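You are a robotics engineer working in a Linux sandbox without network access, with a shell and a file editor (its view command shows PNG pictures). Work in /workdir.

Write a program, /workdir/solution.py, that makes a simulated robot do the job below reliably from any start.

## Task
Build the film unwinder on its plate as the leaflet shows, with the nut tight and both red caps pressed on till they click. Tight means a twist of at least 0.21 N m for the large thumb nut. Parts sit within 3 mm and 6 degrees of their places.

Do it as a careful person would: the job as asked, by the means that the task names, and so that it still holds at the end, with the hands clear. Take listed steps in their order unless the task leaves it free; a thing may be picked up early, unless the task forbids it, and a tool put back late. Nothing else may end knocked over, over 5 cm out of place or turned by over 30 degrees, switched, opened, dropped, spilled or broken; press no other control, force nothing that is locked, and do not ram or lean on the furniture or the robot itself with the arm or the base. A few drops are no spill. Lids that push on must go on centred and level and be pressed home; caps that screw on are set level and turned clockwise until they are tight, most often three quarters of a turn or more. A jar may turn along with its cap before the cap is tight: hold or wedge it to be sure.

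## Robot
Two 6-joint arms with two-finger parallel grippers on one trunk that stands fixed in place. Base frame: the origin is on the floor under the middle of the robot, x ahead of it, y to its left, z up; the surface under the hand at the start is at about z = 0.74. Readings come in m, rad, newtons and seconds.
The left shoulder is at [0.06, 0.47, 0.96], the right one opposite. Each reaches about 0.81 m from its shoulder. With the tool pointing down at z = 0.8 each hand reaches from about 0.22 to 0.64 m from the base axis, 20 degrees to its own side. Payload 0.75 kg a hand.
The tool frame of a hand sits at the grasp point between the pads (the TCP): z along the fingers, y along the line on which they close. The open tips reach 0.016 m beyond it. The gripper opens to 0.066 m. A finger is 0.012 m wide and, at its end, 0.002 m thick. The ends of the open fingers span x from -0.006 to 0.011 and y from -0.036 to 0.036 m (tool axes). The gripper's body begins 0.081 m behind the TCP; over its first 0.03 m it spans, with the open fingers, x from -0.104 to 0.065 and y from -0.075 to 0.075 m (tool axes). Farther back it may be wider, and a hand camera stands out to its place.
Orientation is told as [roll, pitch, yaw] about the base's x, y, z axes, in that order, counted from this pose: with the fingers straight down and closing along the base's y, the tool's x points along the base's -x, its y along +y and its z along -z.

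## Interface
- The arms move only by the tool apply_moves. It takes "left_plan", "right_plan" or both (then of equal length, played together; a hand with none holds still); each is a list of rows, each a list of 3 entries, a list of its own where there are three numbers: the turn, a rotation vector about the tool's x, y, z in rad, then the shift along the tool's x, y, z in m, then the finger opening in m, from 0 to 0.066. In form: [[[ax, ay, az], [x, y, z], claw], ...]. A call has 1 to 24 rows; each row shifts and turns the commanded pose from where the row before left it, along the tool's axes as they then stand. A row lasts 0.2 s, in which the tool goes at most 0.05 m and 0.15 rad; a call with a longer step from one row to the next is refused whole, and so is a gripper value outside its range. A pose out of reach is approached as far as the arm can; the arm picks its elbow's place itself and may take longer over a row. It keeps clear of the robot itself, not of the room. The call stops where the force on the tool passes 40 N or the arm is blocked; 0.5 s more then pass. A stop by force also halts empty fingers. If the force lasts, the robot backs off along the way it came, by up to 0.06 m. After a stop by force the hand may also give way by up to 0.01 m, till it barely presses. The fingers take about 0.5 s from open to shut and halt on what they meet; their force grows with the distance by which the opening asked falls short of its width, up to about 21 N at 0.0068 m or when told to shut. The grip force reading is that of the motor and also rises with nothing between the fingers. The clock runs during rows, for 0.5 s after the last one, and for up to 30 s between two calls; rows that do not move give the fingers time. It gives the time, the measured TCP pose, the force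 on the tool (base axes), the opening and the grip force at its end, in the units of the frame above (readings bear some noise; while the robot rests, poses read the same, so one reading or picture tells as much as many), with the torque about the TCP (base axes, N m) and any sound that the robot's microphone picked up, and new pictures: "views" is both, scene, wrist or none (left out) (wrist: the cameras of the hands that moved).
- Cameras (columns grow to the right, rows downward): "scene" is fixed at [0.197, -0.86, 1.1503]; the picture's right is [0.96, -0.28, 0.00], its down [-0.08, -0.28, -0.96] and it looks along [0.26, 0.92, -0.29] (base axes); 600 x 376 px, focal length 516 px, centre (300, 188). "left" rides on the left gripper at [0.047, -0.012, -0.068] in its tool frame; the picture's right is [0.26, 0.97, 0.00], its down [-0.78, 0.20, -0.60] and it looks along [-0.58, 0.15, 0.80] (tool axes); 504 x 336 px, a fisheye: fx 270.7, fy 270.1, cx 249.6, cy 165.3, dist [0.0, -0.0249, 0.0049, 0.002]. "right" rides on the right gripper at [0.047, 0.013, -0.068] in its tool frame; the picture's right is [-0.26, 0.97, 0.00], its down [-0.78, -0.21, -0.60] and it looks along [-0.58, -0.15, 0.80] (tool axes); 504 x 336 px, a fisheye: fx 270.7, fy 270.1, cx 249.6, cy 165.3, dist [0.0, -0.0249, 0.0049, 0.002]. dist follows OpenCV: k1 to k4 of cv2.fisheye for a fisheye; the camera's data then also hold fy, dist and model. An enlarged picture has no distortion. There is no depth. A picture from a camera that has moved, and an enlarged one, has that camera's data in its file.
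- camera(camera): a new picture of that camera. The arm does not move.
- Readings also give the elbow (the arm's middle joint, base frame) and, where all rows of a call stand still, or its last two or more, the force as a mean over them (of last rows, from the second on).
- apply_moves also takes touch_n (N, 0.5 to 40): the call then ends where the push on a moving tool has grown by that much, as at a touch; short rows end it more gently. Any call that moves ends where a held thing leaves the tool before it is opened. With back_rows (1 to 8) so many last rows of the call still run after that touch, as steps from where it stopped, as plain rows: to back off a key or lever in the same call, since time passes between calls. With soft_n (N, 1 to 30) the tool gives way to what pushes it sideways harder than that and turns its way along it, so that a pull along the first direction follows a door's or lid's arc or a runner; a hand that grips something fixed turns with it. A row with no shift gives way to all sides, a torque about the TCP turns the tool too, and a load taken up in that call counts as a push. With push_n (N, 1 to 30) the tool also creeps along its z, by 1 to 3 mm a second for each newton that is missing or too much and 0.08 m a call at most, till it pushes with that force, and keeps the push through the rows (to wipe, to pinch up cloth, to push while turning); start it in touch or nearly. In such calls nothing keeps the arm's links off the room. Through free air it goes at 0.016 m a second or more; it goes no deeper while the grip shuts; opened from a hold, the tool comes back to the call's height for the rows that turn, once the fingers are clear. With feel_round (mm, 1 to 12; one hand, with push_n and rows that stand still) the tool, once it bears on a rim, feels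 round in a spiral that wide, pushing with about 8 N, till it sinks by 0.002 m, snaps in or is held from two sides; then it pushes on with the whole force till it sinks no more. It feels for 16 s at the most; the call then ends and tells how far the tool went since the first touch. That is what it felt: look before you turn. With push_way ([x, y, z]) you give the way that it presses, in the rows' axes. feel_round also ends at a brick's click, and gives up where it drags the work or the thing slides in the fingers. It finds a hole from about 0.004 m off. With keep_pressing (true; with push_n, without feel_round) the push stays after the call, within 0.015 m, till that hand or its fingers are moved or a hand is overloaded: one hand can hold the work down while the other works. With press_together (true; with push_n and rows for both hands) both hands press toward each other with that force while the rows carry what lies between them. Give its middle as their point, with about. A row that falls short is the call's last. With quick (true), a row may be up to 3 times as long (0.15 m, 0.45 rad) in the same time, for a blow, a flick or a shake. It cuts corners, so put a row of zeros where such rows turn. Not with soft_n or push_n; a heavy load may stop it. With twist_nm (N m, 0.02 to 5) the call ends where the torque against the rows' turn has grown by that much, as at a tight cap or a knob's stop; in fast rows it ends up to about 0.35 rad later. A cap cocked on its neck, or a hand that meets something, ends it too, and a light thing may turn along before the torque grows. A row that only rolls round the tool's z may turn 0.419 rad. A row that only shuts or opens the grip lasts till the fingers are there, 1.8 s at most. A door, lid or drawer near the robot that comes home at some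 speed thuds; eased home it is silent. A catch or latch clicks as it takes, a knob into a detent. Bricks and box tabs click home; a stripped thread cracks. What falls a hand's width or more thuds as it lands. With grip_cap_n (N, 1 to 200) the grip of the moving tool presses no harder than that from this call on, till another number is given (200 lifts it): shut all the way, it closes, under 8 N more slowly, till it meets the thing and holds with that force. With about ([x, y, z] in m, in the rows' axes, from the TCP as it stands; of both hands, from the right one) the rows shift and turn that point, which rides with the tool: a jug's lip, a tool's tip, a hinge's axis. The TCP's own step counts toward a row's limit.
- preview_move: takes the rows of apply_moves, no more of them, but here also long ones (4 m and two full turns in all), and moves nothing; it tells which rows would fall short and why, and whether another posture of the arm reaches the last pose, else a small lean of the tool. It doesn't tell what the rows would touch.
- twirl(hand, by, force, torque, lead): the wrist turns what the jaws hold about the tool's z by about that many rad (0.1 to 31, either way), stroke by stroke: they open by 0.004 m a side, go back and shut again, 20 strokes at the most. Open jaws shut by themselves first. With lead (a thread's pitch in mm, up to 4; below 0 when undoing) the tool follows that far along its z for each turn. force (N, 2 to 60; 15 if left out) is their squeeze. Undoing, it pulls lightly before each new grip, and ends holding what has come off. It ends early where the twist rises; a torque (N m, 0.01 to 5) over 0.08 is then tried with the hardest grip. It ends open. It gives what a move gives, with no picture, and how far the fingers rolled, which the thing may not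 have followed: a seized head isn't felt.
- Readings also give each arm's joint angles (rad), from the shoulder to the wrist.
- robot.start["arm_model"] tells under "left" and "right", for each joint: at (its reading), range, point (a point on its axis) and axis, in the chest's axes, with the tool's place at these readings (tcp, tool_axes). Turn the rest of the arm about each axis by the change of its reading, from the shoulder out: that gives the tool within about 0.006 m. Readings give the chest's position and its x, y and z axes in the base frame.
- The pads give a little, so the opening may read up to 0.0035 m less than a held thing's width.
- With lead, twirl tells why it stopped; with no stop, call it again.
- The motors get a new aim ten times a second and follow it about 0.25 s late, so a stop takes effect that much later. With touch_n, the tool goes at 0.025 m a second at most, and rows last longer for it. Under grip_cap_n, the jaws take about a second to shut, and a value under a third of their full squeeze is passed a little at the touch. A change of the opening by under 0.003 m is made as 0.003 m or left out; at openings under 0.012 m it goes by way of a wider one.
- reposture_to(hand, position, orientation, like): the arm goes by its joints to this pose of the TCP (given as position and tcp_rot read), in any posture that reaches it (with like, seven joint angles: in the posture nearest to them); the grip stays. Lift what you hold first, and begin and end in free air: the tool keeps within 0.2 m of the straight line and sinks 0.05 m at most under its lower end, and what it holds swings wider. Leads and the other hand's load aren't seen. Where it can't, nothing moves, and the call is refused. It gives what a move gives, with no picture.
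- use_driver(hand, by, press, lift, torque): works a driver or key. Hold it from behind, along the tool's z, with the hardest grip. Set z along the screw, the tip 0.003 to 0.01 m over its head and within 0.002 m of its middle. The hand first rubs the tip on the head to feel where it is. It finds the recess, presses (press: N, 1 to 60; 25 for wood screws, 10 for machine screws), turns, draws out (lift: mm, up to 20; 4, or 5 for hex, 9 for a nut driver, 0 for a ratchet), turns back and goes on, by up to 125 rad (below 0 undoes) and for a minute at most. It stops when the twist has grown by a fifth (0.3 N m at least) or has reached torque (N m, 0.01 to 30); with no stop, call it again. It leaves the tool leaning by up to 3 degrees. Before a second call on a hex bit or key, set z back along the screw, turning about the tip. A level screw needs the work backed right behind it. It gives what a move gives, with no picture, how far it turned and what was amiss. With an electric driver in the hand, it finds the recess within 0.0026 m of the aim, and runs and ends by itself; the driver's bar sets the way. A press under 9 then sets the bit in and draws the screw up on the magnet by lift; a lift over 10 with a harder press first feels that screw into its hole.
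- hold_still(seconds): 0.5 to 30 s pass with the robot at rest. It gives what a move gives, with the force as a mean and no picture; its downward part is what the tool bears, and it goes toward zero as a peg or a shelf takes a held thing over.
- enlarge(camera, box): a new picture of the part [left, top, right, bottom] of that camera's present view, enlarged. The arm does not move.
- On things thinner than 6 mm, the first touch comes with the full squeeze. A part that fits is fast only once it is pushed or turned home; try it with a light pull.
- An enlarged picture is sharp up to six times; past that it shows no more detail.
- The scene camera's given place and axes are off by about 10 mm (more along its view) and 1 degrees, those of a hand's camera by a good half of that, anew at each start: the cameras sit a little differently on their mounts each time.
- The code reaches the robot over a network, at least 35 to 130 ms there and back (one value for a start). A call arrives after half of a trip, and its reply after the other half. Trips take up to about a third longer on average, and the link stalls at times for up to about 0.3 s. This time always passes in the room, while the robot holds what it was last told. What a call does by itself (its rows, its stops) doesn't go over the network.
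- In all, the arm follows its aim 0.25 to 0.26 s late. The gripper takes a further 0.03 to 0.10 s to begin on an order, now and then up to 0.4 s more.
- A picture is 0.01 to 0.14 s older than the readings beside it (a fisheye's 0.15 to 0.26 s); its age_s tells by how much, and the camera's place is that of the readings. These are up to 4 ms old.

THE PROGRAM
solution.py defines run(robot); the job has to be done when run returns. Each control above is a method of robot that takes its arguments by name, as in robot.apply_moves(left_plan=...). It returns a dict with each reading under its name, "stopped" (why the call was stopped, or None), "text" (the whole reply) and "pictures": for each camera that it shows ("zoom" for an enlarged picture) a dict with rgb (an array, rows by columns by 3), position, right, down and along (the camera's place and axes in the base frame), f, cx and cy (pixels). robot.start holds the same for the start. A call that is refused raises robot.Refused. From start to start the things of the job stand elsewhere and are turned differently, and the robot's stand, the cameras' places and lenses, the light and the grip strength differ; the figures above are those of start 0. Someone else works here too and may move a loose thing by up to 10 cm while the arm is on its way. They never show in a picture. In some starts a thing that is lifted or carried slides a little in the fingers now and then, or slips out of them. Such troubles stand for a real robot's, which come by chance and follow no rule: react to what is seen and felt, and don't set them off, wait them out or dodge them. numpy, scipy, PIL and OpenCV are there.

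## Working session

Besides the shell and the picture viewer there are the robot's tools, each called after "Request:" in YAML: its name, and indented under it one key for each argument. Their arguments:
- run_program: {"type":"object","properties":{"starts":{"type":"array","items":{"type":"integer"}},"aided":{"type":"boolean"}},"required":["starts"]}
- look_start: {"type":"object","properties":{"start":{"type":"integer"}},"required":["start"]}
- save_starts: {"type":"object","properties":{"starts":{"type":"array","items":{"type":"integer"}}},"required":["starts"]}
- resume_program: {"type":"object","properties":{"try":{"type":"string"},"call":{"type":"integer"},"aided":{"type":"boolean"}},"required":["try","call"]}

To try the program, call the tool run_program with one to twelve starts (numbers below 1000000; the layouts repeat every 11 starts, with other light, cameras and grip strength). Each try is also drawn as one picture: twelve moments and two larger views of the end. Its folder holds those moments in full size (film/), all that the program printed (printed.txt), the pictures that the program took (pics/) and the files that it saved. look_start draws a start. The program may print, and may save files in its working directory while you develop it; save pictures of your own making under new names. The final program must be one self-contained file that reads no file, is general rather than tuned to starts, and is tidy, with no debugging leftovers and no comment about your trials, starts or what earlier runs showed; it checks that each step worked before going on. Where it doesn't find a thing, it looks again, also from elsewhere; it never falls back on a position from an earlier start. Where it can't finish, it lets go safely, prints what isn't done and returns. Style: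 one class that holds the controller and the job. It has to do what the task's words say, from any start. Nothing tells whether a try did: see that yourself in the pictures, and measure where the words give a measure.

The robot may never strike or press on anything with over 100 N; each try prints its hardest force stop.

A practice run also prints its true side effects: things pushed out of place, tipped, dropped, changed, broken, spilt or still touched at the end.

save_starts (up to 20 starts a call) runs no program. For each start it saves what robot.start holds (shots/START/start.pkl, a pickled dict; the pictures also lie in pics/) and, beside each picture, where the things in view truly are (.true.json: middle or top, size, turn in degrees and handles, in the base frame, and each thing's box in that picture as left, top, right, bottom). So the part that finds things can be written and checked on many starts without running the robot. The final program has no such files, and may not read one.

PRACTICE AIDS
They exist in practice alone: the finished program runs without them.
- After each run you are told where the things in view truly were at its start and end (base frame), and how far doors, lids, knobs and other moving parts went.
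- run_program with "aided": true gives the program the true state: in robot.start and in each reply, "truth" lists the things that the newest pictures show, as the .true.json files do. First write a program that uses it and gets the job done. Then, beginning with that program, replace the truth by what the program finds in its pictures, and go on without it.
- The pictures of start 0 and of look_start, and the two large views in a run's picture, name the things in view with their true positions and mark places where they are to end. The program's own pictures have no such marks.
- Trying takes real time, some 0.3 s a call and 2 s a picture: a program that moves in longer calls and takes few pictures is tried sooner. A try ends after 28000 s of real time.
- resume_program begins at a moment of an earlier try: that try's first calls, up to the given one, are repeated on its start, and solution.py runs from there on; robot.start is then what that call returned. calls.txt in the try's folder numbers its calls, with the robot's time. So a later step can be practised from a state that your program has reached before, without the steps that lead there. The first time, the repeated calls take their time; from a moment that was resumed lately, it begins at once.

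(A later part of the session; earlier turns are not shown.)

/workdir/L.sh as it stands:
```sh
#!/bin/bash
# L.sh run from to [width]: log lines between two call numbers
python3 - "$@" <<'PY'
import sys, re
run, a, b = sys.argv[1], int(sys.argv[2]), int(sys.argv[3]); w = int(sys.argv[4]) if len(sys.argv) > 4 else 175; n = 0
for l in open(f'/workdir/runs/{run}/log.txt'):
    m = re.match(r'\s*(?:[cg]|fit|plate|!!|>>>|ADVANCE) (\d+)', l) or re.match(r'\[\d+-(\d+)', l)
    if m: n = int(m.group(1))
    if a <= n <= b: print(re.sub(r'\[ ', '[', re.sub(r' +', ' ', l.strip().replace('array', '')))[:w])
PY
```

Request:
run_program:
  starts: [50,51,52,53,54,55,56,57,58,59,60,63]

```text
start 50: the program ran to its end; ended at 773 s after 672 calls; force stops 0; side effects: none; picture: runs/026_start50/film.png
truly, at the start (base frame, m): brake washer middle [0.445, -0.154, 0.744], turned -165.0 degrees; roll hub middle [0.336, -0.287, 0.756], turned 96.0 degrees; guard film roll middle [0.314, 0.02, 0.755], turned -119.0 degrees; clamp disc middle [0.333, -0.137, 0.747], turned 108.0 degrees; black guide roller middle [0.562, 0.002, 0.762], turned 99.0 degrees; white guide roller middle [0.442, -0.334, 0.762], turned 60.0 degrees; large thumb nut middle [0.65, -0.236, 0.747], turned 131.0 degrees; red end cap middle [0.434, -0.231, 0.747], turned -77.0 degrees; red end cap middle [0.62, -0.18, 0.747], turned 100.0 degrees; yellow lead middle [0.376, 0.129, 0.743]; blue lead middle [0.376, 0.217, 0.743]; yellow plug middle [0.501, 0.107, 0.746], turned 90.0 degrees; yellow plug middle [0.501, 0.151, 0.746], turned 90.0 degrees; blue plug middle [0.501, 0.195, 0.746], turned 90.0 degrees; red lead middle [0.376, 0.305, 0.743]; red tape gun middle [0.459,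 -0.471, 0.769], turned 10.0 degrees
truly, at the end (base frame, m): roll hub middle [0.53, -0.119, 0.772], turned 96.0 degrees; guard film roll middle [0.53, -0.118, 0.774], turned -161.0 degrees; clamp disc middle [0.53, -0.119, 0.796], turned 87.0 degrees; black guide roller middle [0.497, -0.217, 0.77], turned 21.0 degrees; white guide roller middle [0.564, -0.216, 0.77], turned 69.0 degrees; large thumb nut middle [0.53, -0.12, 0.81], turned 128.0 degrees; red end cap middle [0.563, -0.217, 0.801], turned -85.0 degrees; red end cap middle [0.497, -0.217, 0.801], turned 108.0 degrees; red lead middle [0.376, 0.305, 0.743]; blue lead middle [0.376, 0.217, 0.743]; red tape gun middle [0.459, -0.471, 0.769], turned 10.0 degrees; red plug middle [0.501, 0.327, 0.746], turned 90.0 degrees; white plug middle [0.501, 0.371, 0.746], turned 90.0 degrees; red plug middle [0.501, 0.283, 0.746], turned 90.0 degrees; yellow lead middle [0.376, 0.129, 0.743]; blue plug middle [0.501, 0.239, 0.746], turned 90.0 degrees
truly, parts that move: brown carton left bottom flap turns from 90 (shut) to 0 (open) degrees: 0 at the start, 0 to 0 on the way, 0 at the end; brown carton left wall turns from 90 (shut) to 0 (open) degrees: 2 at the start, 2 to 2 on the way, 2 at the end; brown carton left top flap turns from 90 (shut) to 0 (open) degrees: 0 at the start, 0 to 0 on the way, 0 at the end; brown carton front top flap turns from 90 (shut) to 0 (open) degrees: 0 at the start, 0 to 0 on the way, 0 at the end
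669 The film unwinder is built.

start 51: the program ran to its end; ended at 862 s after 777 calls; force stops 0; side effects: none; picture: runs/026_start51/film.png
truly, at the start (base frame, m): brake washer middle [0.555, 0.226, 0.744], turned 171.0 degrees; roll hub middle [0.322, -0.11, 0.756], turned 178.0 degrees; guard film roll middle [0.339, 0.222, 0.755], turned -103.0 degrees; clamp disc middle [0.365, 0.028, 0.747], turned -82.0 degrees; black guide roller middle [0.464, 0.167, 0.762], turned -61.0 degrees; white guide roller middle [0.563, -0.122, 0.762], turned 123.0 degrees; large thumb nut middle [0.624, 0.106, 0.747], turned -106.0 degrees; red end cap middle [0.404, -0.065, 0.747], turned -33.0 degrees; red end cap middle [0.479, -0.116, 0.747], turned -99.0 degrees; yellow plug middle [0.501, 0.307, 0.746], turned 90.0 degrees; yellow plug middle [0.501, 0.351, 0.746], turned 90.0 degrees; blue plug middle [0.501, 0.395, 0.746], turned 90.0 degrees; yellow lead middle [0.376, 0.329, 0.743]; blue plug middle [0.501, 0.439, 0.746], turned 90.0 degrees; blue lead middle [0.376, 0.417, 0.743]; red plug middle [0.501, 0.483, 0.746], turned 90.0 degrees
truly, at the end (base frame, m): brake washer middle [0.53, 0.08, 0.752], turned 153.0 degrees; roll hub middle [0.53, 0.08, 0.772], turned -155.0 degrees; guard film roll middle [0.529, 0.081, 0.774], turned -95.0 degrees; clamp disc middle [0.53, 0.08, 0.796], turned -74.0 degrees; black guide roller middle [0.498, -0.017, 0.77], turned -129.0 degrees; white guide roller middle [0.563, -0.017, 0.77], turned -180.0 degrees; large thumb nut middle [0.53, 0.08, 0.81], turned -30.0 degrees; red end cap middle [0.563, -0.017, 0.801], turned 18.0 degrees; red end cap middle [0.497, -0.017, 0.801],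 turned -49.0 degrees; brown carton left bottom flap middle [0.33, -0.435, 0.748], turned to 0.0 degrees (shut 90.0, open 0.0); brown carton front bottom flap middle [0.326, -0.465, 0.742], turned to 0.0 degrees (shut 90.0, open 0.0); yellow lead middle [0.376, 0.329, 0.743]; blue lead middle [0.376, 0.417, 0.743]; brown carton left wall middle [0.405, -0.435, 0.748], turned to 2.0 degrees (shut 90.0, open 0.0); red tape gun middle [0.459, -0.271, 0.769], turned 10.0 degrees; red lead middle [0.376, 0.505, 0.743]
truly, parts that move: brown carton left bottom flap turns from 90 (shut) to 0 (open) degrees: 0 at the start, 0 to 0 on the way, 0 at the end; brown carton left wall turns from 90 (shut) to 0 (open) degrees: 2 at the start, 2 to 2 on the way, 2 at the end; brown carton front bottom flap turns from 90 (shut) to 0 (open) degrees: 0 at the start, 0 to 0 on the way, 0 at the end; brown carton left top flap turns from 90 (shut) to 0 (open) degrees: 0 at the start, 0 to 0 on the way, 0 at the end; brown carton front top flap turns from 90 (shut) to 0 (open) degrees: 0 at the start, 0 to 0 on the way, 0 at the end; brown carton back bottom flap turns from 90 (shut) to 0 (open) degrees: 0 at the start, 0 to 0 on the way, 0 at the end
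182 Mishap: the film roll is not held.
774 The film unwinder is built.

start 52: the program ran to its end; ended at 866 s after 771 calls; force stops 0; side effects: none; picture: runs/026_start52/film.png
truly, at the start (base frame, m): brake washer middle [0.44, -0.259, 0.744], turned -57.0 degrees; roll hub middle [0.333, -0.249, 0.756], turned 10.0 degrees; guard film roll middle [0.315, 0.035, 0.755], turned -89.0 degrees; clamp disc middle [0.279, -0.119, 0.747], turned -4.0 degrees; black guide roller middle [0.578, -0.254, 0.762], turned -31.0 degrees; white guide roller middle [0.52, 0.03, 0.762], turned -19.0 degrees; large thumb nut middle [0.614, -0.179, 0.747], turned 96.0 degrees; red end cap middle [0.603, 0.061, 0.747], turned -168.0 degrees; red end cap middle [0.597, -0.089, 0.747], turned 30.0 degrees; yellow lead middle [0.326, 0.179, 0.743]; yellow plug middle [0.451, 0.157, 0.746], turned 90.0 degrees; yellow plug middle [0.451, 0.201, 0.746], turned 90.0 degrees; blue plug middle [0.451, 0.245, 0.746], turned 90.0 degrees; blue lead middle [0.326, 0.267, 0.743]; red tape gun middle [0.409, -0.421, 0.769], turned 10.0 degrees; blue plug middle [0.451, 0.289, 0.746], turned 90.0 degrees
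truly, at the end (base frame, m): brake washer middle [0.48, -0.07, 0.752], turned -31.0 degrees; roll hub middle [0.48, -0.07, 0.772], turned -2.0 degrees; guard film roll middle [0.48, -0.07, 0.774], turned -107.0 degrees; clamp disc middle [0.481, -0.07, 0.796], turned 92.0 degrees; black guide roller middle [0.447, -0.167, 0.77], turned -22.0 degrees; white guide roller middle [0.513, -0.167, 0.77], turned -79.0 degrees; large thumb nut middle [0.48, -0.07, 0.81], turned 123.0 degrees; red end cap middle [0.513, -0.167, 0.801], turned 54.0 degrees; red end cap middle [0.447, -0.167, 0.801], turned 81.0 degrees; red lead middle [0.326, 0.355, 0.743]; blue lead middle [0.326, 0.267, 0.743]; red tape gun middle [0.409, -0.421, 0.769], turned 10.0 degrees; red plug middle [0.451, 0.333, 0.746], turned 90.0 degrees; red plug middle [0.451, 0.377, 0.746], turned 90.0 degrees; yellow lead middle [0.326, 0.179, 0.743]; blue plug middle [0.451, 0.289, 0.746], turned 90.0 degrees
truly, parts that move: brown carton left bottom flap turns from 90 (shut) to 0 (open) degrees: 0 at the start, 0 to 0 on the way, 0 at the end; brown carton left wall turns from 90 (shut) to 0 (open) degrees: 2 at the start, 2 to 2 on the way, 2 at the end; brown carton front bottom flap turns from 90 (shut) to 0 (open) degrees: 0 at the start, 0 to 0 on the way, 0 at the end
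127 Mishap: the right arm stopped: stopped in row 4 (right hand): the held thing left the tool; the commanded pose is now the measured one.
258 Mishap: the clamp disc is not where it was seen.
768 The film unwinder is built.

start 53: the program ran to its end; ended at 888 s after 769 calls; force stops 0; side effects: none; picture: runs/026_start53/film.png
truly, at the start (base frame, m): brake washer middle [0.424, 0.032, 0.744], turned -34.0 degrees; roll hub middle [0.324, -0.214, 0.756], turned -90.0 degrees; guard film roll middle [0.327, 0.106, 0.755], turned -92.0 degrees; clamp disc middle [0.361, -0.072, 0.747], turned 7.0 degrees; black guide roller middle [0.486, 0.09, 0.762], turned 97.0 degrees; white guide roller middle [0.473, -0.221, 0.762], turned 107.0 degrees; large thumb nut middle [0.52, 0.16, 0.747], turned 76.0 degrees; red end cap middle [0.437, 0.128, 0.747], turned 168.0 degrees; red end cap middle [0.554, -0.215, 0.747], turned 167.0 degrees; yellow lead middle [0.376, 0.229, 0.743]; blue lead middle [0.376, 0.317, 0.743]; yellow plug middle [0.501, 0.207, 0.746], turned 90.0 degrees; yellow plug middle [0.501, 0.251, 0.746], turned 90.0 degrees; blue plug middle [0.501, 0.295, 0.746], turned 90.0 degrees; red lead middle [0.376, 0.405, 0.743]; blue plug middle [0.501, 0.339, 0.746], turned 90.0 degrees
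truly, at the end (base frame, m): brake washer middle [0.53, -0.02, 0.752], turned -42.0 degrees; roll hub middle [0.53, -0.02, 0.772], turned -5.0 degrees; guard film roll middle [0.531, -0.021, 0.774], turned -110.0 degrees; clamp disc middle [0.53, -0.02, 0.796], turned -63.0 degrees; black guide roller middle [0.497, -0.116, 0.77], turned 16.0 degrees; white guide roller middle [0.563, -0.117, 0.77], turned 140.0 degrees; large thumb nut middle [0.53, -0.02, 0.81], turned -12.0 degrees; red end cap middle [0.563, -0.117, 0.801], turned -159.0 degrees; red end cap middle [0.497, -0.117, 0.801], turned 174.0 degrees; blue lead middle [0.376, 0.317, 0.743]; red lead middle [0.376, 0.405, 0.743]; yellow lead middle [0.376, 0.229, 0.743]; red tape gun middle [0.459, -0.371, 0.769], turned 10.0 degrees; brown carton left bottom flap middle [0.33, -0.535, 0.748], turned to 0.0 degrees (shut 90.0, open 0.0); brown carton front bottom flap middle [0.326, -0.565, 0.742], turned to 0.0 degrees (shut 90.0, open 0.0); brown carton left wall middle [0.405, -0.535, 0.748], turned to 2.0 degrees (shut 90.0, open 0.0)
truly, parts that move: brown carton left bottom flap turns from 90 (shut) to 0 (open) degrees: 0 at the start, 0 to 0 on the way, 0 at the end; brown carton front bottom flap turns from 90 (shut) to 0 (open) degrees: 0 at the start, 0 to 0 on the way, 0 at the end; brown carton left wall turns from 90 (shut) to 0 (open) degrees: 2 at the start, 2 to 2 on the way, 2 at the end; brown carton left top flap turns from 90 (shut) to 0 (open) degrees: 0 at the start, 0 to 0 on the way, 0 at the end
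766 The film unwinder is built.

start 54: the program ran to its end; ended at 894 s after 768 calls; force stops 0; side effects: none; picture: runs/026_start54/film.png
truly, at the start (base frame, m): brake washer middle [0.648, -0.139, 0.744], turned 5.0 degrees; roll hub middle [0.372, -0.259, 0.756], turned -97.0 degrees; guard film roll middle [0.306, 0.059, 0.755], turned 111.0 degrees; clamp disc middle [0.41, -0.114, 0.747], turned -60.0 degrees; black guide roller middle [0.505, -0.245, 0.762], turned -79.0 degrees; white guide roller middle [0.272, -0.209, 0.762], turned -142.0 degrees; large thumb nut middle [0.469, 0.017, 0.747], turned -141.0 degrees; red end cap middle [0.421, 0.08, 0.747], turned 132.0 degrees; red end cap middle [0.319, -0.09, 0.747], turned -132.0 degrees; red tape gun middle [0.459, -0.421, 0.769], turned 10.0 degrees; yellow lead middle [0.376, 0.179, 0.743]; brown carton left wall middle [0.405, -0.585, 0.748], turned to 2.0 degrees (shut 90.0, open 0.0); brown carton left top flap middle [0.48, -0.585, 0.748], turned to 0.0 degrees (shut 90.0, open 0.0); brown carton left bottom flap middle [0.33, -0.585, 0.748], turned to 0.0 degrees (shut 90.0, open 0.0); black box middle [0.59, -0.57, 0.757], turned -93.0 degrees; blue lead middle [0.376, 0.267, 0.743]
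truly, at the end (base frame, m): roll hub middle [0.529, -0.07, 0.772], turned -12.0 degrees; guard film roll middle [0.528, -0.07, 0.774], turned 77.0 degrees; clamp disc middle [0.53, -0.07, 0.796], turned -60.0 degrees; black guide roller middle [0.497, -0.167, 0.77], turned -70.0 degrees; white guide roller middle [0.563, -0.167, 0.77], turned -159.0 degrees; large thumb nut middle [0.53, -0.07, 0.81], turned -121.0 degrees; red end cap middle [0.497, -0.167, 0.801], turned 64.0 degrees; red end cap middle [0.563, -0.167, 0.801], turned -150.0 degrees; red lead middle [0.376, 0.355, 0.743]; blue lead middle [0.376, 0.267, 0.743]; red tape gun middle [0.459, -0.421, 0.769], turned 10.0 degrees; yellow lead middle [0.376, 0.179, 0.743]; red plug middle [0.501, 0.333, 0.746], turned 90.0 degrees; brown carton left bottom flap middle [0.33, -0.585, 0.748], turned to 0.0 degrees (shut 90.0, open 0.0); blue plug middle [0.501, 0.289, 0.746], turned 90.0 degrees; blue plug middle [0.501, 0.245, 0.746], turned 90.0 degrees
truly, parts that move: brown carton left wall turns from 90 (shut) to 0 (open) degrees: 2 at the start, 2 to 2 on the way, 2 at the end; brown carton left top flap turns from 90 (shut) to 0 (open) degrees: 0 at the start, 0 to 0 on the way, 0 at the end; brown carton left bottom flap turns from 90 (shut) to 0 (open) degrees: 0 at the start, 0 to 0 on the way, 0 at the end
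57 Mishap: the brake washer is not where it was seen.
765 The film unwinder is built.

start 55: the program ran to its end; ended at 783 s after 703 calls; force stops 0; side effects: none; picture: runs/026_start55/film.png
truly, at the start (base frame, m): brake washer middle [0.625, -0.157, 0.744], turned 161.0 degrees; roll hub middle [0.28, -0.224, 0.756], turned -105.0 degrees; guard film roll middle [0.322, 0.089, 0.755], turned -88.0 degrees; clamp disc middle [0.248, -0.064, 0.747], turned -46.0 degrees; black guide roller middle [0.474, -0.236, 0.762], turned -136.0 degrees; white guide roller middle [0.625, -0.224, 0.762], turned -103.0 degrees; large thumb nut middle [0.367, -0.096, 0.747], turned 87.0 degrees; red end cap middle [0.524, -0.284, 0.747], turned -118.0 degrees; red end cap middle [0.606, -0.048, 0.747], turned -148.0 degrees; yellow lead middle [0.326, 0.179, 0.743]; yellow plug middle [0.451, 0.157, 0.746], turned 90.0 degrees; yellow plug middle [0.451, 0.201, 0.746], turned 90.0 degrees; blue lead middle [0.326, 0.267, 0.743]; blue plug middle [0.451, 0.245, 0.746], turned 90.0 degrees; blue plug middle [0.451, 0.289, 0.746], turned 90.0 degrees; red plug middle [0.451, 0.333, 0.746], turned 90.0 degrees
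truly, at the end (base frame, m): roll hub middle [0.48, -0.07, 0.772], turned -116.0 degrees; guard film roll middle [0.481, -0.069, 0.774], turned -115.0 degrees; clamp disc middle [0.48, -0.069, 0.796], turned -72.0 degrees; black guide roller middle [0.447, -0.167, 0.77], turned -128.0 degrees; white guide roller middle [0.513, -0.167, 0.77], turned -95.0 degrees; large thumb nut middle [0.48, -0.07, 0.81], turned 80.0 degrees; red end cap middle [0.513, -0.167, 0.801], turned -100.0 degrees; red end cap middle [0.447, -0.167, 0.801], turned 125.0 degrees; red lead middle [0.326, 0.355, 0.743]; blue lead middle [0.326, 0.267, 0.743]; red tape gun middle [0.409, -0.421, 0.769], turned 10.0 degrees; red plug middle [0.451, 0.333, 0.746], turned 90.0 degrees; red plug middle [0.451, 0.377, 0.746], turned 90.0 degrees; yellow lead middle [0.326, 0.179, 0.743]; blue plug middle [0.451, 0.289, 0.746], turned 90.0 degrees; white plug middle [0.451, 0.421, 0.746], turned 90.0 degrees
truly, parts that move: brown carton left bottom flap turns from 90 (shut) to 0 (open) degrees: 0 at the start, 0 to 0 on the way, 0 at the end; brown carton left wall turns from 90 (shut) to 0 (open) degrees: 2 at the start, 2 to 2 on the way, 2 at the end; brown carton left top flap turns from 90 (shut) to 0 (open) degrees: 0 at the start, 0 to 0 on the way, 0 at the end
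586 Mishap: the red cap is not where it was seen.
700 The film unwinder is built.

start 56: the program ran to its end; ended at 840 s after 736 calls; force stops 0; side effects: none; picture: runs/026_start56/film.png
truly, at the start (base frame, m): brake washer middle [0.605, 0.219, 0.744], turned 96.0 degrees; roll hub middle [0.314, -0.094, 0.756], turned -85.0 degrees; guard film roll middle [0.386, 0.209, 0.755], turned 17.0 degrees; clamp disc middle [0.326, 0.041, 0.747], turned 85.0 degrees; black guide roller middle [0.515, -0.081, 0.762], turned -125.0 degrees; white guide roller middle [0.587, -0.133, 0.762], turned 42.0 degrees; large thumb nut middle [0.412, 0.061, 0.747], turned -45.0 degrees; red end cap middle [0.63, 0.088, 0.747], turned -104.0 degrees; red end cap middle [0.442, -0.051, 0.747], turned -60.0 degrees; red tape gun middle [0.459, -0.271, 0.769], turned 10.0 degrees; yellow lead middle [0.376, 0.329, 0.743]; yellow plug middle [0.501, 0.307, 0.746], turned 90.0 degrees; yellow plug middle [0.501, 0.351, 0.746], turned 90.0 degrees; blue lead middle [0.376, 0.417, 0.743]; blue plug middle [0.501, 0.395, 0.746], turned 90.0 degrees; blue plug middle [0.501, 0.439, 0.746], turned 90.0 degrees
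truly, at the end (base frame, m): brake washer middle [0.53, 0.08, 0.752], turned 34.0 degrees; roll hub middle [0.53, 0.08, 0.772], turned -23.0 degrees; guard film roll middle [0.531, 0.079, 0.774], turned 52.0 degrees; clamp disc middle [0.53, 0.08, 0.796], turned 102.0 degrees; black guide roller middle [0.497, -0.017, 0.77], turned -124.0 degrees; white guide roller middle [0.564, -0.016, 0.77], turned 101.0 degrees; large thumb nut middle [0.53, 0.08, 0.81], turned -50.0 degrees; red end cap middle [0.497, -0.017, 0.801], turned -38.0 degrees; red end cap middle [0.563, -0.017, 0.801], turned -8.0 degrees; brown carton left bottom flap middle [0.33, -0.435, 0.748], turned to 0.0 degrees (shut 90.0, open 0.0); yellow lead middle [0.376, 0.329, 0.743]; brown carton front bottom flap middle [0.326, -0.465, 0.742], turned to 0.0 degrees (shut 90.0, open 0.0); blue lead middle [0.376, 0.417, 0.743]; brown carton left wall middle [0.405, -0.435, 0.748], turned to 2.0 degrees (shut 90.0, open 0.0); red tape gun middle [0.459, -0.271, 0.769], turned 10.0 degrees; red lead middle [0.376, 0.505, 0.743]
truly, parts that move: brown carton left bottom flap turns from 90 (shut) to 0 (open) degrees: 0 at the start, 0 to 0 on the way, 0 at the end; brown carton left wall turns from 90 (shut) to 0 (open) degrees: 2 at the start, 2 to 2 on the way, 2 at the end; brown carton left top flap turns from 90 (shut) to 0 (open) degrees: 0 at the start, 0 to 0 on the way, 0 at the end; brown carton front bottom flap turns from 90 (shut) to 0 (open) degrees: 0 at the start, 0 to 0 on the way, 0 at the end; brown carton back bottom flap turns from 90 (shut) to 0 (open) degrees: 0 at the start, 0 to 0 on the way, 0 at the end; brown carton front top flap turns from 90 (shut) to 0 (open) degrees: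 0 at the start, 0 to 0 on the way, 0 at the end
116 Mishap: the roll hub is not where it was seen.
733 The film unwinder is built.

start 57: the program ran to its end; ended at 797 s after 680 calls; force stops 0; side effects: none; picture: runs/026_start57/film.png
truly, at the start (base frame, m): brake washer middle [0.302, -0.053, 0.744], turned 84.0 degrees; roll hub middle [0.318, -0.261, 0.756], turned -88.0 degrees; guard film roll middle [0.334, 0.071, 0.755], turned -61.0 degrees; clamp disc middle [0.507, 0.069, 0.747], turned -151.0 degrees; black guide roller middle [0.344, -0.154, 0.762], turned -97.0 degrees; white guide roller middle [0.369, -0.097, 0.762], turned -70.0 degrees; large thumb nut middle [0.514, -0.272, 0.747], turned 14.0 degrees; red end cap middle [0.616, -0.184, 0.747], turned 154.0 degrees; red end cap middle [0.587, -0.117, 0.747], turned 85.0 degrees; yellow lead middle [0.326, 0.179, 0.743]; yellow plug middle [0.451, 0.157, 0.746], turned 90.0 degrees; red tape gun middle [0.409, -0.421, 0.769], turned 10.0 degrees; yellow plug middle [0.451, 0.201, 0.746], turned 90.0 degrees; blue lead middle [0.326, 0.267, 0.743]; blue plug middle [0.451, 0.245, 0.746], turned 90.0 degrees; blue plug middle [0.451, 0.289, 0.746], turned 90.0 degrees
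truly, at the end (base frame, m): brake washer middle [0.48, -0.07, 0.752], turned 66.0 degrees; roll hub middle [0.48, -0.07, 0.772], turned -79.0 degrees; guard film roll middle [0.481, -0.07, 0.774], turned -86.0 degrees; clamp disc middle [0.48, -0.07, 0.796], turned 148.0 degrees; black guide roller middle [0.447, -0.167, 0.77], turned -114.0 degrees; white guide roller middle [0.513, -0.167, 0.77], turned -87.0 degrees; large thumb nut middle [0.48, -0.07, 0.81], turned 22.0 degrees; red end cap middle [0.447, -0.167, 0.801], turned -171.0 degrees; red end cap middle [0.513, -0.167, 0.801], turned 83.0 degrees; red lead middle [0.326, 0.355, 0.743]; blue lead middle [0.326, 0.267, 0.743]; red tape gun middle [0.409, -0.421, 0.769], turned 10.0 degrees; yellow lead middle [0.326, 0.179, 0.743]; red plug middle [0.451, 0.333, 0.746], turned 90.0 degrees; red plug middle [0.451, 0.377, 0.746], turned 90.0 degrees; blue plug middle [0.451, 0.289, 0.746], turned 90.0 degrees
truly, parts that move: brown carton left top flap turns from 90 (shut) to 0 (open) degrees: 0 at the start, 0 to 0 on the way, 0 at the end; brown carton left bottom flap turns from 90 (shut) to 0 (open) degrees: 0 at the start, 0 to 0 on the way, 0 at the end; brown carton left wall turns from 90 (shut) to 0 (open) degrees: 2 at the start, 2 to 2 on the way, 2 at the end
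677 The film unwinder is built.

start 58: the program ran to its end; ended at 879 s after 762 calls; force stops 0; side effects: none; picture: runs/026_start58/film.png
truly, at the start (base frame, m): brake washer middle [0.608, -0.057, 0.744], turned 115.0 degrees; roll hub middle [0.324, -0.199, 0.756], turned -88.0 degrees; guard film roll middle [0.321, 0.086, 0.755], turned -180.0 degrees; clamp disc middle [0.291, -0.048, 0.747], turned 150.0 degrees; black guide roller middle [0.466, -0.212, 0.762], turned -1.0 degrees; white guide roller middle [0.606, -0.289, 0.762], turned 0.0 degrees; large thumb nut middle [0.592, -0.167, 0.747], turned -163.0 degrees; red end cap middle [0.55, 0.15, 0.747], turned 108.0 degrees; red end cap middle [0.507, 0.143, 0.747], turned 77.0 degrees; red tape gun middle [0.409, -0.371, 0.769], turned 10.0 degrees; yellow lead middle [0.326, 0.229, 0.743]; yellow plug middle [0.451, 0.207, 0.746], turned 90.0 degrees; yellow plug middle [0.451, 0.251, 0.746], turned 90.0 degrees; blue lead middle [0.326, 0.317, 0.743]; blue plug middle [0.451, 0.295, 0.746], turned 90.0 degrees; blue plug middle [0.451, 0.339, 0.746], turned 90.0 degrees
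truly, at the end (base frame, m): roll hub middle [0.48, -0.019, 0.772], turned -156.0 degrees; guard film roll middle [0.481, -0.019, 0.774], turned 160.0 degrees; clamp disc middle [0.48, -0.02, 0.796], turned 132.0 degrees; black guide roller middle [0.447, -0.117, 0.77], turned 7.0 degrees; white guide roller middle [0.514, -0.116, 0.77], turned 52.0 degrees; large thumb nut middle [0.48, -0.02, 0.81], turned 176.0 degrees; red end cap middle [0.447, -0.117, 0.801], turned 21.0 degrees; red end cap middle [0.513, -0.117, 0.801], turned -9.0 degrees; blue lead middle [0.326, 0.317, 0.743]; red lead middle [0.326, 0.405, 0.743]; red tape gun middle [0.409, -0.371, 0.769], turned 10.0 degrees; yellow lead middle [0.326, 0.229, 0.743]; blue plug middle [0.451, 0.339, 0.746], turned 90.0 degrees; red plug middle [0.451, 0.383, 0.746], turned 90.0 degrees; brown carton left bottom flap middle [0.28, -0.535, 0.748], turned to 0.0 degrees (shut 90.0, open 0.0); blue plug middle [0.451, 0.295, 0.746], turned 90.0 degrees
truly, parts that move: brown carton left wall turns from 90 (shut) to 0 (open) degrees: 2 at the start, 2 to 2 on the way, 2 at the end; brown carton left bottom flap turns from 90 (shut) to 0 (open) degrees: 0 at the start, 0 to 0 on the way, 0 at the end; brown carton front bottom flap turns from 90 (shut) to 0 (open) degrees: 0 at the start, 0 to 0 on the way, 0 at the end; brown carton left top flap turns from 90 (shut) to 0 (open) degrees: 0 at the start, 0 to 0 on the way, 0 at the end
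278 Mishap: the thumb nut is not where it was seen.
759 The film unwinder is built.

start 59: the program ran to its end; ended at 804 s after 701 calls; force stops 0; side effects: none; picture: runs/026_start59/film.png
truly, at the start (base frame, m): brake washer middle [0.214, -0.134, 0.744], turned -169.0 degrees; roll hub middle [0.311, -0.288, 0.756], turned -145.0 degrees; guard film roll middle [0.315, 0.017, 0.755], turned -127.0 degrees; clamp disc middle [0.318, -0.136, 0.747], turned -34.0 degrees; black guide roller middle [0.594, -0.138, 0.762], turned 55.0 degrees; white guide roller middle [0.431, -0.008, 0.762], turned -2.0 degrees; large thumb nut middle [0.601, -0.224, 0.747], turned -117.0 degrees; red end cap middle [0.556, -0.323, 0.747], turned -91.0 degrees; red end cap middle [0.595, -0.346, 0.747], turned 45.0 degrees; red tape gun middle [0.409, -0.471, 0.769], turned 10.0 degrees; yellow lead middle [0.326, 0.129, 0.743]; yellow plug middle [0.451, 0.107, 0.746], turned 90.0 degrees; blue lead middle [0.326, 0.217, 0.743]; yellow plug middle [0.451, 0.151, 0.746], turned 90.0 degrees; brown carton left top flap middle [0.43, -0.635, 0.748], turned to 0.0 degrees (shut 90.0, open 0.0); black box middle [0.54, -0.62, 0.757], turned -93.0 degrees
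truly, at the end (base frame, m): brake washer middle [0.48, -0.119, 0.752], turned -56.0 degrees; roll hub middle [0.48, -0.12, 0.772], turned -136.0 degrees; guard film roll middle [0.48, -0.12, 0.774], turned -155.0 degrees; clamp disc middle [0.48, -0.119, 0.796], turned -42.0 degrees; black guide roller middle [0.447, -0.217, 0.77], turned 106.0 degrees; white guide roller middle [0.513, -0.217, 0.77], turned -26.0 degrees; large thumb nut middle [0.48, -0.12, 0.81], turned -106.0 degrees; red end cap middle [0.447, -0.217, 0.801], turned -32.0 degrees; red end cap middle [0.513, -0.217, 0.801], turned 88.0 degrees; red lead middle [0.326, 0.305, 0.743]; blue lead middle [0.326, 0.217, 0.743]; red tape gun middle [0.409, -0.471, 0.769], turned 10.0 degrees; white plug middle [0.451, 0.371, 0.746], turned 90.0 degrees; red plug middle [0.451, 0.327, 0.746], turned 90.0 degrees; red plug middle [0.451, 0.283, 0.746], turned 90.0 degrees; blue plug middle [0.451, 0.239, 0.746], turned 90.0 degrees
truly, parts that move: brown carton left top flap turns from 90 (shut) to 0 (open) degrees: 0 at the start, 0 to 0 on the way, 0 at the end
698 The film unwinder is built.

start 60: the program ran to its end; ended at 776 s after 694 calls; force stops 0; side effects: none; picture: runs/026_start60/film.png
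truly, at the start (base frame, m): brake washer middle [0.537, 0.033, 0.744], turned -77.0 degrees; roll hub middle [0.281, -0.255, 0.756], turned 80.0 degrees; guard film roll middle [0.323, 0.079, 0.755], turned -94.0 degrees; clamp disc middle [0.278, -0.118, 0.747], turned -156.0 degrees; black guide roller middle [0.321, -0.008, 0.762], turned 78.0 degrees; white guide roller middle [0.484, -0.299, 0.762], turned 29.0 degrees; large thumb nut middle [0.583, -0.062, 0.747], turned -56.0 degrees; red end cap middle [0.394, -0.083, 0.747], turned 139.0 degrees; red end cap middle [0.409, -0.269, 0.747], turned -51.0 degrees; yellow plug middle [0.451, 0.157, 0.746], turned 90.0 degrees; yellow plug middle [0.451, 0.201, 0.746], turned 90.0 degrees; yellow lead middle [0.326, 0.179, 0.743]; blue plug middle [0.451, 0.245, 0.746], turned 90.0 degrees; blue lead middle [0.326, 0.267, 0.743]; red tape gun middle [0.409, -0.421, 0.769], turned 10.0 degrees; blue plug middle [0.451, 0.289, 0.746], turned 90.0 degrees
truly, at the end (base frame, m): roll hub middle [0.48, -0.07, 0.772], turned 75.0 degrees; guard film roll middle [0.479, -0.07, 0.774], turned -107.0 degrees; clamp disc middle [0.479, -0.07, 0.796], turned 180.0 degrees; black guide roller middle [0.447, -0.167, 0.77], turned 52.0 degrees; white guide roller middle [0.513, -0.167, 0.77], turned 81.0 degrees; large thumb nut middle [0.48, -0.07, 0.81], turned -68.0 degrees; red end cap middle [0.513, -0.167, 0.801], turned 156.0 degrees; red end cap middle [0.447, -0.167, 0.801], turned -42.0 degrees; red lead middle [0.326, 0.355, 0.743]; blue lead middle [0.326, 0.267, 0.743]; red tape gun middle [0.409, -0.421, 0.769], turned 10.0 degrees; yellow lead middle [0.326, 0.179, 0.743]; red plug middle [0.451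, 0.333, 0.746], turned 90.0 degrees; red plug middle [0.451, 0.377, 0.746], turned 90.0 degrees; blue plug middle [0.451, 0.289, 0.746], turned 90.0 degrees; white plug middle [0.451, 0.421, 0.746], turned 90.0 degrees
truly, parts that move: brown carton left bottom flap turns from 90 (shut) to 0 (open) degrees: 0 at the start, 0 to 0 on the way, 0 at the end; brown carton left top flap turns from 90 (shut) to 0 (open) degrees: 0 at the start, 0 to 0 on the way, 0 at the end; brown carton left wall turns from 90 (shut) to 0 (open) degrees: 2 at the start, 2 to 2 on the way, 2 at the end
691 The film unwinder is built.

start 63: the program ran to its end; ended at 818 s after 716 calls; force stops 0; side effects: none; picture: runs/026_start63/film.png
truly, at the start (base frame, m): brake washer middle [0.44, -0.259, 0.744], turned -57.0 degrees; roll hub middle [0.333, -0.249, 0.756], turned 10.0 degrees; guard film roll middle [0.315, 0.035, 0.755], turned -89.0 degrees; clamp disc middle [0.279, -0.119, 0.747], turned -4.0 degrees; black guide roller middle [0.578, -0.254, 0.762], turned -31.0 degrees; white guide roller middle [0.52, 0.03, 0.762], turned -19.0 degrees; large thumb nut middle [0.614, -0.179, 0.747], turned 96.0 degrees; red end cap middle [0.603, 0.061, 0.747], turned -168.0 degrees; red end cap middle [0.597, -0.089, 0.747], turned 30.0 degrees; red tape gun middle [0.409, -0.421, 0.769], turned 10.0 degrees; yellow lead middle [0.326, 0.179, 0.743]; yellow plug middle [0.451, 0.157, 0.746], turned 90.0 degrees; yellow plug middle [0.451, 0.201, 0.746], turned 90.0 degrees; blue plug middle [0.451, 0.245, 0.746], turned 90.0 degrees; blue lead middle [0.326, 0.267, 0.743]; blue plug middle [0.451, 0.289, 0.746], turned 90.0 degrees
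truly, at the end (base frame, m): brake washer middle [0.48, -0.07, 0.752], turned -41.0 degrees; roll hub middle [0.48, -0.07, 0.772], turned 12.0 degrees; guard film roll middle [0.48, -0.071, 0.774], turned -116.0 degrees; clamp disc middle [0.481, -0.07, 0.796], turned -21.0 degrees; black guide roller middle [0.447, -0.167, 0.77], turned -22.0 degrees; white guide roller middle [0.513, -0.167, 0.77], turned -79.0 degrees; large thumb nut middle [0.48, -0.07, 0.81], turned 113.0 degrees; red end cap middle [0.447, -0.167, 0.801], turned 133.0 degrees; red end cap middle [0.513, -0.167, 0.801], turned 8.0 degrees; red lead middle [0.326, 0.355, 0.743]; blue lead middle [0.326, 0.267, 0.743]; red tape gun middle [0.409, -0.421, 0.769], turned 10.0 degrees; yellow lead middle [0.326, 0.179, 0.743]; red plug middle [0.451, 0.333, 0.746], turned 90.0 degrees; red plug middle [0.451, 0.377, 0.746], turned 90.0 degrees; blue plug middle [0.451, 0.289, 0.746], turned 90.0 degrees
truly, parts that move: brown carton left bottom flap turns from 90 (shut) to 0 (open) degrees: 0 at the start, 0 to 0 on the way, 0 at the end; brown carton left wall turns from 90 (shut) to 0 (open) degrees: 2 at the start, 2 to 2 on the way, 2 at the end; brown carton front bottom flap turns from 90 (shut) to 0 (open) degrees: 0 at the start, 0 to 0 on the way, 0 at the end
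713 The film unwinder is built.
```

```bash
cd /workdir; ./L.sh 026_start51 170 215 190 | grep -v "^c \|fit \|^plate" | head -40; echo; ./L.sh 026_start52 118 160 190 | grep -v "^c \|fit \|^plate" | head -30
```

```text
[169-170 t=166] settle True [1. -0.6 -3.6 -1.2 2.6 -1. ]
[170-172 t=167] measure
[172-174 t=168] settle True [-0.7 0.5 -2.4 1.3 -0.5 4.2]
[174-180 t=173] lower True [0.8 -1.4 -0.2 -4.4 -0.5 6. ]
[180-181 t=174] settle True [0.1 -0.9 -0.6 0.9 -1.1 -1.8]
>>> 182 Mishap: the film roll is not held.
[182-183 t=176] let_go
g 184 l to [374. 259.5 890. ] miss [2.5 -1.2 -2.7 6.3 6.3 1.2] lead [0.9 -14.6 -16. 7.8 7. -5.8] q3 1.98 F [0.1 0.9 -5.7] edges [-31.9 12.8]
[182-184 t=178] recover
ADVANCE 184 film roll
g 185 l to [538.1 60.9 950. ] miss [1.7 1. -3.7 -0.5 4.6 13.6] lead [0.8 -25.1 -6.6 7.1 3. -1.2] q3 0.56 F [-5.4 4.7 -4.5] edges [-31.9 12.8]
[187-189 t=182] inspect False ('film roll', None)
g 190 l to [340. 170. 1040.] miss [0.3 2. -2.7 11.2 10.5 0.2] lead [-3.6 -25.5 2.3 11.3 10.8 -0.6] q3 1.41 F [8.7 -7.9 2.9] edges [-31.9 12.8]
g 193 l to [480. 170. 1040.] miss [0.2 -2.8 3.3 -3.2 -10.4 4. ] lead [-2.5 14.6 -21.8 1.6 8. 0. ] q3 0.88 F [-12. 8.1 -6.2] edges [-31.9 12.8]
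g 196 r to [340. -130. 1040.] miss [3.5 1.5 -7.2 -4. 12.7 1.1] lead [1. 25.8 -19.3 1.4 2.4 4.7] q3 1.27 F [-5.6 -7.8 -4.3] edges [-33.6 5.6]
g 199 r to [480. -130. 1040.] miss [-0.7 0.1 -3.8 -10.9 1.6 3.5] lead [-0.6 5.7 6.8 -8.7 -6.7 -2.6] q3 0.60 F [-11.9 -10.4 -6.4] edges [-33.6 5.6]
[201-201 t=194] take_stock [('brake washer', [537, 81, 749]), ('roll hub', [537, 81, 757]), ('film roll', [332, 138, 740]), ('clamp disc', [372, 30, 740]), ('thumb nut', [632, 106, 740]), ('
[184-201 t=194] search
ADVANCE 201 film roll
[201-201 t=194] plan ('film roll', 'left', [0.15, -1.0, 0.88, -1.65, -1.5], None)
g 202 r to [270. -350. 1000.] miss [-1. -0.2 -2.7 -22.4 27.8 -3. ] lead [5.9 -10.7 12.1 -10.6 10.3 9.1] q3 2.16 F [5.6 4.7 0.5] edges [-33.6 5.6]
g 203 l to [288.2 155.5 870. ] miss [-2.1 1.8 -0.6 -7.1 4.9 -7.7] lead [-0.1 5.9 15.5 21.2 -8.4 -20.1] q3 1.96 F [2.3 -1.8 3.3] edges [-31.9 12.8]
[203-205 t=203] measure
g 206 l to [283.3 140.9 817.5] miss [-1.5 -3.3 3.2 -8.9 0.1 -0.9] lead [4.4 6.8 10.7 17.3 -4.4 -8.2] q3 1.99 F [1.6 -0.8 3.5] edges [-31.9 10.7]
[206-207 t=205] settle True [-0.7 -1.5 -2.2 -1.3 0.8 -4.2]
[207-209 t=206] measure
[209-211 t=208] settle True [1. -1.1 -0.7 -6.2 -2.9 -2.7]

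[117-123 t=126] lower True [1. 0.3 1. 4.1 1.2 -2.5]
[123-125 t=127] settle True [0.6 -0.1 1.6 3.1 3. -14.5]
[125-126 t=129] grip width 25.0 force 17.4
!! 127 apply_moves {'stopped in row 4 (right hand)': 'the held thing left the tool; the commanded pose is now the measured one'} stopped in row 4 (right hand): the held thing left the tool; 
>>> 127 Mishap: the right arm stopped: stopped in row 4 (right hand): the held thing left the tool; the commanded pose is now the measured one.
[127-128 t=132] let_go
g 129 r to [339.3 -249.2 890. ] miss [1.2 -2.6 -2.3 -5.4 5.9 -2.3] lead [-8. -29. -3.6 2.1 3.9 -8.2] q3 2.06 F [0.5 1.4 -5.5] edges [-35.5 7.6]
[127-130 t=133] recover
ADVANCE 130 roll hub
g 131 r to [486.4 -122.2 950. ] miss [2.7 1.8 11.1 15.5 -13.9 4.4] lead [-1.8 4.6 -34.7 3.9 14.8 -7.8] q3 0.79 F [-11.6 -9.5 -2.8] edges [-35.5 7.6]
[133-135 t=137] inspect False ('roll hub', None)
g 136 r to [340. -130. 1040.] miss [-0.9 1.7 4.2 4.4 -8.4 -4.6] lead [6.6 -39.1 -6.8 -3.7 9.6 7.9] q3 1.27 F [8.1 9.1 1.9] edges [-35.5 7.6]
g 139 r to [480. -130. 1040.] miss [1.2 0.8 6.1 6.7 -13. 3.9] lead [0.5 9.1 -37. -6.9 13. -4.1] q3 0.63 F [-12.3 -9.6 -6.1] edges [-35.5 7.6]
g 142 l to [340. 170. 1040.] miss [0.5 -3.1 -2.6 4.3 6.7 -0.1] lead [11.7 21.5 -17.2 -8.1 4.2 16.1] q3 1.42 F [-6.2 7.1 -3.5] edges [-33. 7.]
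g 145 l to [480. 170. 1040.] miss [0.6 -1.2 -0. 0.9 -5.9 -3.1] lead [2.3 8.6 -8.2 -12.3 -1. 2.1] q3 0.87 F [-11.6 8.8 -6.8] edges [-33. 7.]
[147-147 t=149] take_stock [('brake washer', [486, -72, 749]), ('roll hub', [340, -250, 740]), ('film roll', [322, 34, 740]), ('clamp disc', [284, -120, 740]), ('thumb nut', [622, -182, 740]
[130-147 t=149] search
ADVANCE 147 roll hub
[147-147 t=149] plan ('roll hub', 'right', [0.15, 0.0, 1.33, 1.8, 1.5], None)
g 148 l to [270. 350. 1000.] miss [-3.5 -0.8 -5.5 16.4 22.3 1.7] lead [15.9 -19.5 13.1 -9.6 4.2 18.2] q3 2.13 F [6.6 -4.5 1.2] edges [-33. 7.]
g 149 r to [343.1 -263.3 870. ] miss [1. -1.2 -0.5 2.2 -0.2 2.8] lead [-4.7 -34.2 2.4 7.1 -3.5 -8.4] q3 2.08 F [7.2 5.2 -2.1] edges [-35. 7.6]
[149-151 t=159] measure
g 152 r to [338.3 -249.4 818.8] miss [0.4 0.4 2.2 3.3 -2.5 2.1] lead [0.6 1.9 1.3 8.1 -1.5 -7.9] q3 2.12 F [1.3 0.2 3.9] edges [-35. 5.6]
[152-153 t=161] settle True [0.8 0.5 -1.1 3.6 -3.4 2. ]
[153-155 t=162] measure
[155-157 t=163] settle True [0.5 0.6 -1.8 2.3 -1.5 3.4]
```

```bash
cd /workdir && ./L.sh 026_start51 160 183 190 | head -40; python3 dev/show.py 026_start51 v/a.png 167 172
```

```text
[149-160 t=156] lower False [-1.5 1.2 -3.1 6.9 5. 4.2]
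[134-160 t=156] work_down True ('roll hub', ([0.8, 34.7, 7.1]))
[128-160 t=156] thread_on
[160-161 t=157] let_go
g 162 l to [535.5 82.5 824.5] miss [-0.1 -2.5 1.5 -9.1 -1.7 -4.4] lead [0.9 -39. -4.9 12.2 1.6 -5. ] q3 1.11 F [-1.4 0.2 -6.1] edges [-38.5 6.2]
fit 164 roll hub share 0.83 n 93 moved [0.2 -0.4 -0.5 1.3 0.4 0. ] tilt [0.4 -1.3]
fit 164 roll hub share 0.87 n 97 moved [0.3 -0.4 -0.5 0.5 -0.1 0. ] tilt [-0.1 -0.5]
[162-164 t=159] inspect True ('roll hub', ([0.3, 34.6, 7.5]))
ADVANCE 164 roll hub
ADVANCE 164 film roll
[164-164 t=159] plan ('film roll', 'left', [0.08, 1.0, 0.77, -0.6, 0.3], None)
g 165 l to [536.2 84.3 870. ] miss [1.8 -1.4 1.9 2.8 -0.4 1.7] lead [2.3 -30.3 -21.6 5.6 12.3 1. ] q3 1.08 F [-1.3 0.8 -5.3] edges [-35.6 6.2]
g 166 l to [368.4 264.5 870. ] miss [-2.6 3.9 -6.4 9.3 17.4 7.4] lead [-3.4 -25. 11.5 8. 5.6 1.4] q3 2.00 F [7.5 -5.6 -3.3] edges [-31.9 6.2]
fit 168 film roll share 0.98 n 180 moved [-1.6 -0.8 -0.6 0.1 4.6 0. ] tilt [4.6 -0.1]
[166-168 t=164] measure
g 169 l to [372.7 259.8 815.8] miss [-0.2 -0.7 -3.4 7.7 3.2 -8.8] lead [1.5 17.9 2.7 5.1 -1.2 3.2] q3 2.04 F [1.6 -1.6 3.9] edges [-31.9 10.3]
c 170 ask [-0.2 -0.5 -7.6] got [-1.3 0. -7.8] at [-166.5 212.3 46.2] F [0.2 0.9 4.1] lead [3.3 19.6 -1.7 6.8 1.3 -2.4] w 30.0
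[169-170 t=166] settle True [1. -0.6 -3.6 -1.2 2.6 -1. ]
fit 172 film roll share 0.93 n 149 moved [0.1 -0.9 0. -3.3 2.7 -0. ] tilt [2.7 3.3]
[170-172 t=167] measure
c 173 ask [1.1 -0.9 -7.3] got [-0.4 -0.4 -7.5] at [-167.1 211.6 37.7] F [-6.4 4.4 3.1] lead [0.8 14.8 -7. 12.7 -7.5 -10.8] w 30.0
c 174 ask [1.4 -0.7 -1.2] got [2.4 -1.3 -0.7] at [-164.6 210.4 37. ] F [-4.8 2.6 2.3] lead [-1.8 14.7 -4.4 8.3 -6.8 -3.8] w 30.0
[172-174 t=168] settle True [-0.7 0.5 -2.4 1.3 -0.5 4.2]
c 175 ask [-0.4 0.3 -6. ] got [1.2 -1. -5.5] at [-163.4 209.4 31.5] F [1. -1.6 4. ] lead [-1.9 14. 6.4 7.3 -2.3 1.6] w 30.0
c 176 ask [-1.2 0.9 -6. ] got [-0.4 2. -6. ] at [-163.9 211.4 25.5] F [1. -0.5 3.3] lead [-1.3 13.6 7. 12. -3.3 -12.4] w 30.0
c 177 ask [-0.9 -0.3 -6. ] got [-1.6 -0.5 -6.4] at [-165.4 210.9 19.1] F [1.2 0.1 3.6] lead [2. 11.7 8.3 14.9 -6.5 -16.7] w 30.0
c 178 ask [0.1 -0. -4.2] got [0. 0. -3.4] at [-165.4 210.9 15.7] F [0.8 -1. 4. ] lead [2. 12.3 11.7 15.4 -14.3 -15.6] w 30.0
c 179 ask [0. -0.1 -2.5] got [-0. -1.7 -3.2] at [-165.4 209.2 12.5] F [1. -1. 3.1] lead [1.7 12.7 6.1 5. 0.9 -4.1] w 30.0
c 180 ask [0.1 0.9 -1.5] got [-0.7 2.9 -1.6] at [-166.2 212.2 10.9] F [-7.5 4.6 1.7] lead [-2.4 13.7 -3.8 10.1 0.9 -2.2] w 30.0
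[174-180 t=173] lower True [0.8 -1.4 -0.2 -4.4 -0.5 6. ]
[180-181 t=174] settle True [0.1 -0.9 -0.6 0.9 -1.1 -1.8]
>>> 182 Mishap: the film roll is not held.
[182-183 t=176] let_go
```

View /workdir/v/a.png

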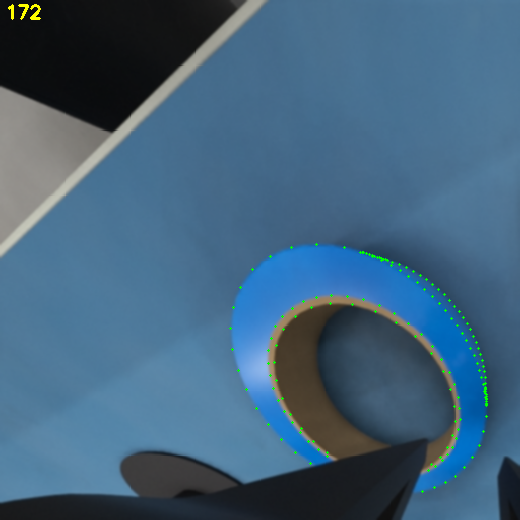

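```bash
cd /workdir && grep -l "left the tool" runs/*/log.txt; for r in $(grep -l "left the tool" runs/*/log.txt); do echo == $r; grep -B3 -A4 "!!.*left the tool" $r | cut -c1-200; done; grep -n "^12[5-9]" runs/026_start52/calls.txt | cut -c1-400
```

```text
runs/024_start32/log.txt
runs/024_start33/log.txt
runs/026_start52/log.txt
== runs/024_start32/log.txt
[174-181 t=184] lower True [ 0.7  0.8  1.6  3.6 -1.4  2.7]
[181-181 t=184] settle True [ 0.7  0.8  1.6  3.6 -1.4  2.7]
[181-182 t=185] grip  width 13.2 force 25.8
   !! 183 apply_moves {'stopped in row 4 (right hand)': 'the held thing left the tool; the commanded pose is now the measured one'} stopped in row 4 (right hand): the held thing left the tool; the com
>>> 183 Mishap: the right arm stopped: stopped in row 4 (right hand): the held thing left the tool; the commanded pose is now the measured one
[183-184 t=188] let_go  
      g 185 r to [351.6  34.  890. ] miss [ 0.3  0.5 -1.9 -7.3  3.3 -0.1] lead [ -0.8 -24.6 -17.7   5.9  14.4  -2.6] q3 1.06 F [ 1.1  2.5 -3.5] edges [-35.1   5.4]
[183-186 t=190] recover  
== runs/024_start33/log.txt
[265-272 t=269] lower True [0.1 0.1 0.7 0.  3.1 0.8]
[272-272 t=269] settle True [0.1 0.1 0.7 0.  3.1 0.8]
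[272-273 t=270] grip  width 28.8 force 26.9
   !! 274 apply_moves {'stopped in row 4 (right hand)': 'the held thing left the tool; the commanded pose is now the measured one'} stopped in row 4 (right hand): the held thing left the tool; the com
>>> 274 Mishap: the right arm stopped: stopped in row 4 (right hand): the held thing left the tool; the commanded pose is now the measured one
[274-275 t=273] let_go  
      g 276 r to [370.9 -98.4 890. ] miss [-0.2 -0.2 -2.8 -6.7  5.7  1. ] lead [  0.2 -24.2  -8.5   0.2   7.6  -0.9] q3 1.48 F [ 0.1  0.2 -5.9] edges [-32.4  11.4]
[274-277 t=275] recover  
== runs/026_start52/log.txt
[117-123 t=126] lower True [ 1.   0.3  1.   4.1  1.2 -2.5]
[123-125 t=127] settle True [  0.6  -0.1   1.6   3.1   3.  -14.5]
[125-126 t=129] grip  width 25.0 force 17.4
   !! 127 apply_moves {'stopped in row 4 (right hand)': 'the held thing left the tool; the commanded pose is now the measured one'} stopped in row 4 (right hand): the held thing left the tool; the com
>>> 127 Mishap: the right arm stopped: stopped in row 4 (right hand): the held thing left the tool; the commanded pose is now the measured one.
[127-128 t=132] let_go  
      g 129 r to [ 339.3 -249.2  890. ] miss [ 1.2 -2.6 -2.3 -5.4  5.9 -2.3] lead [ -8.  -29.   -3.6   2.1   3.9  -8.2] q3 2.06 F [ 0.5  1.4 -5.5] edges [-35.5   7.6]
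[127-130 t=133] recover  
125:125 127.4 s apply_moves
126:126 128.6 s apply_moves
127:127 130.4 s apply_moves
128:128 131.6 s apply_moves
129:129 132.4 s apply_moves
```

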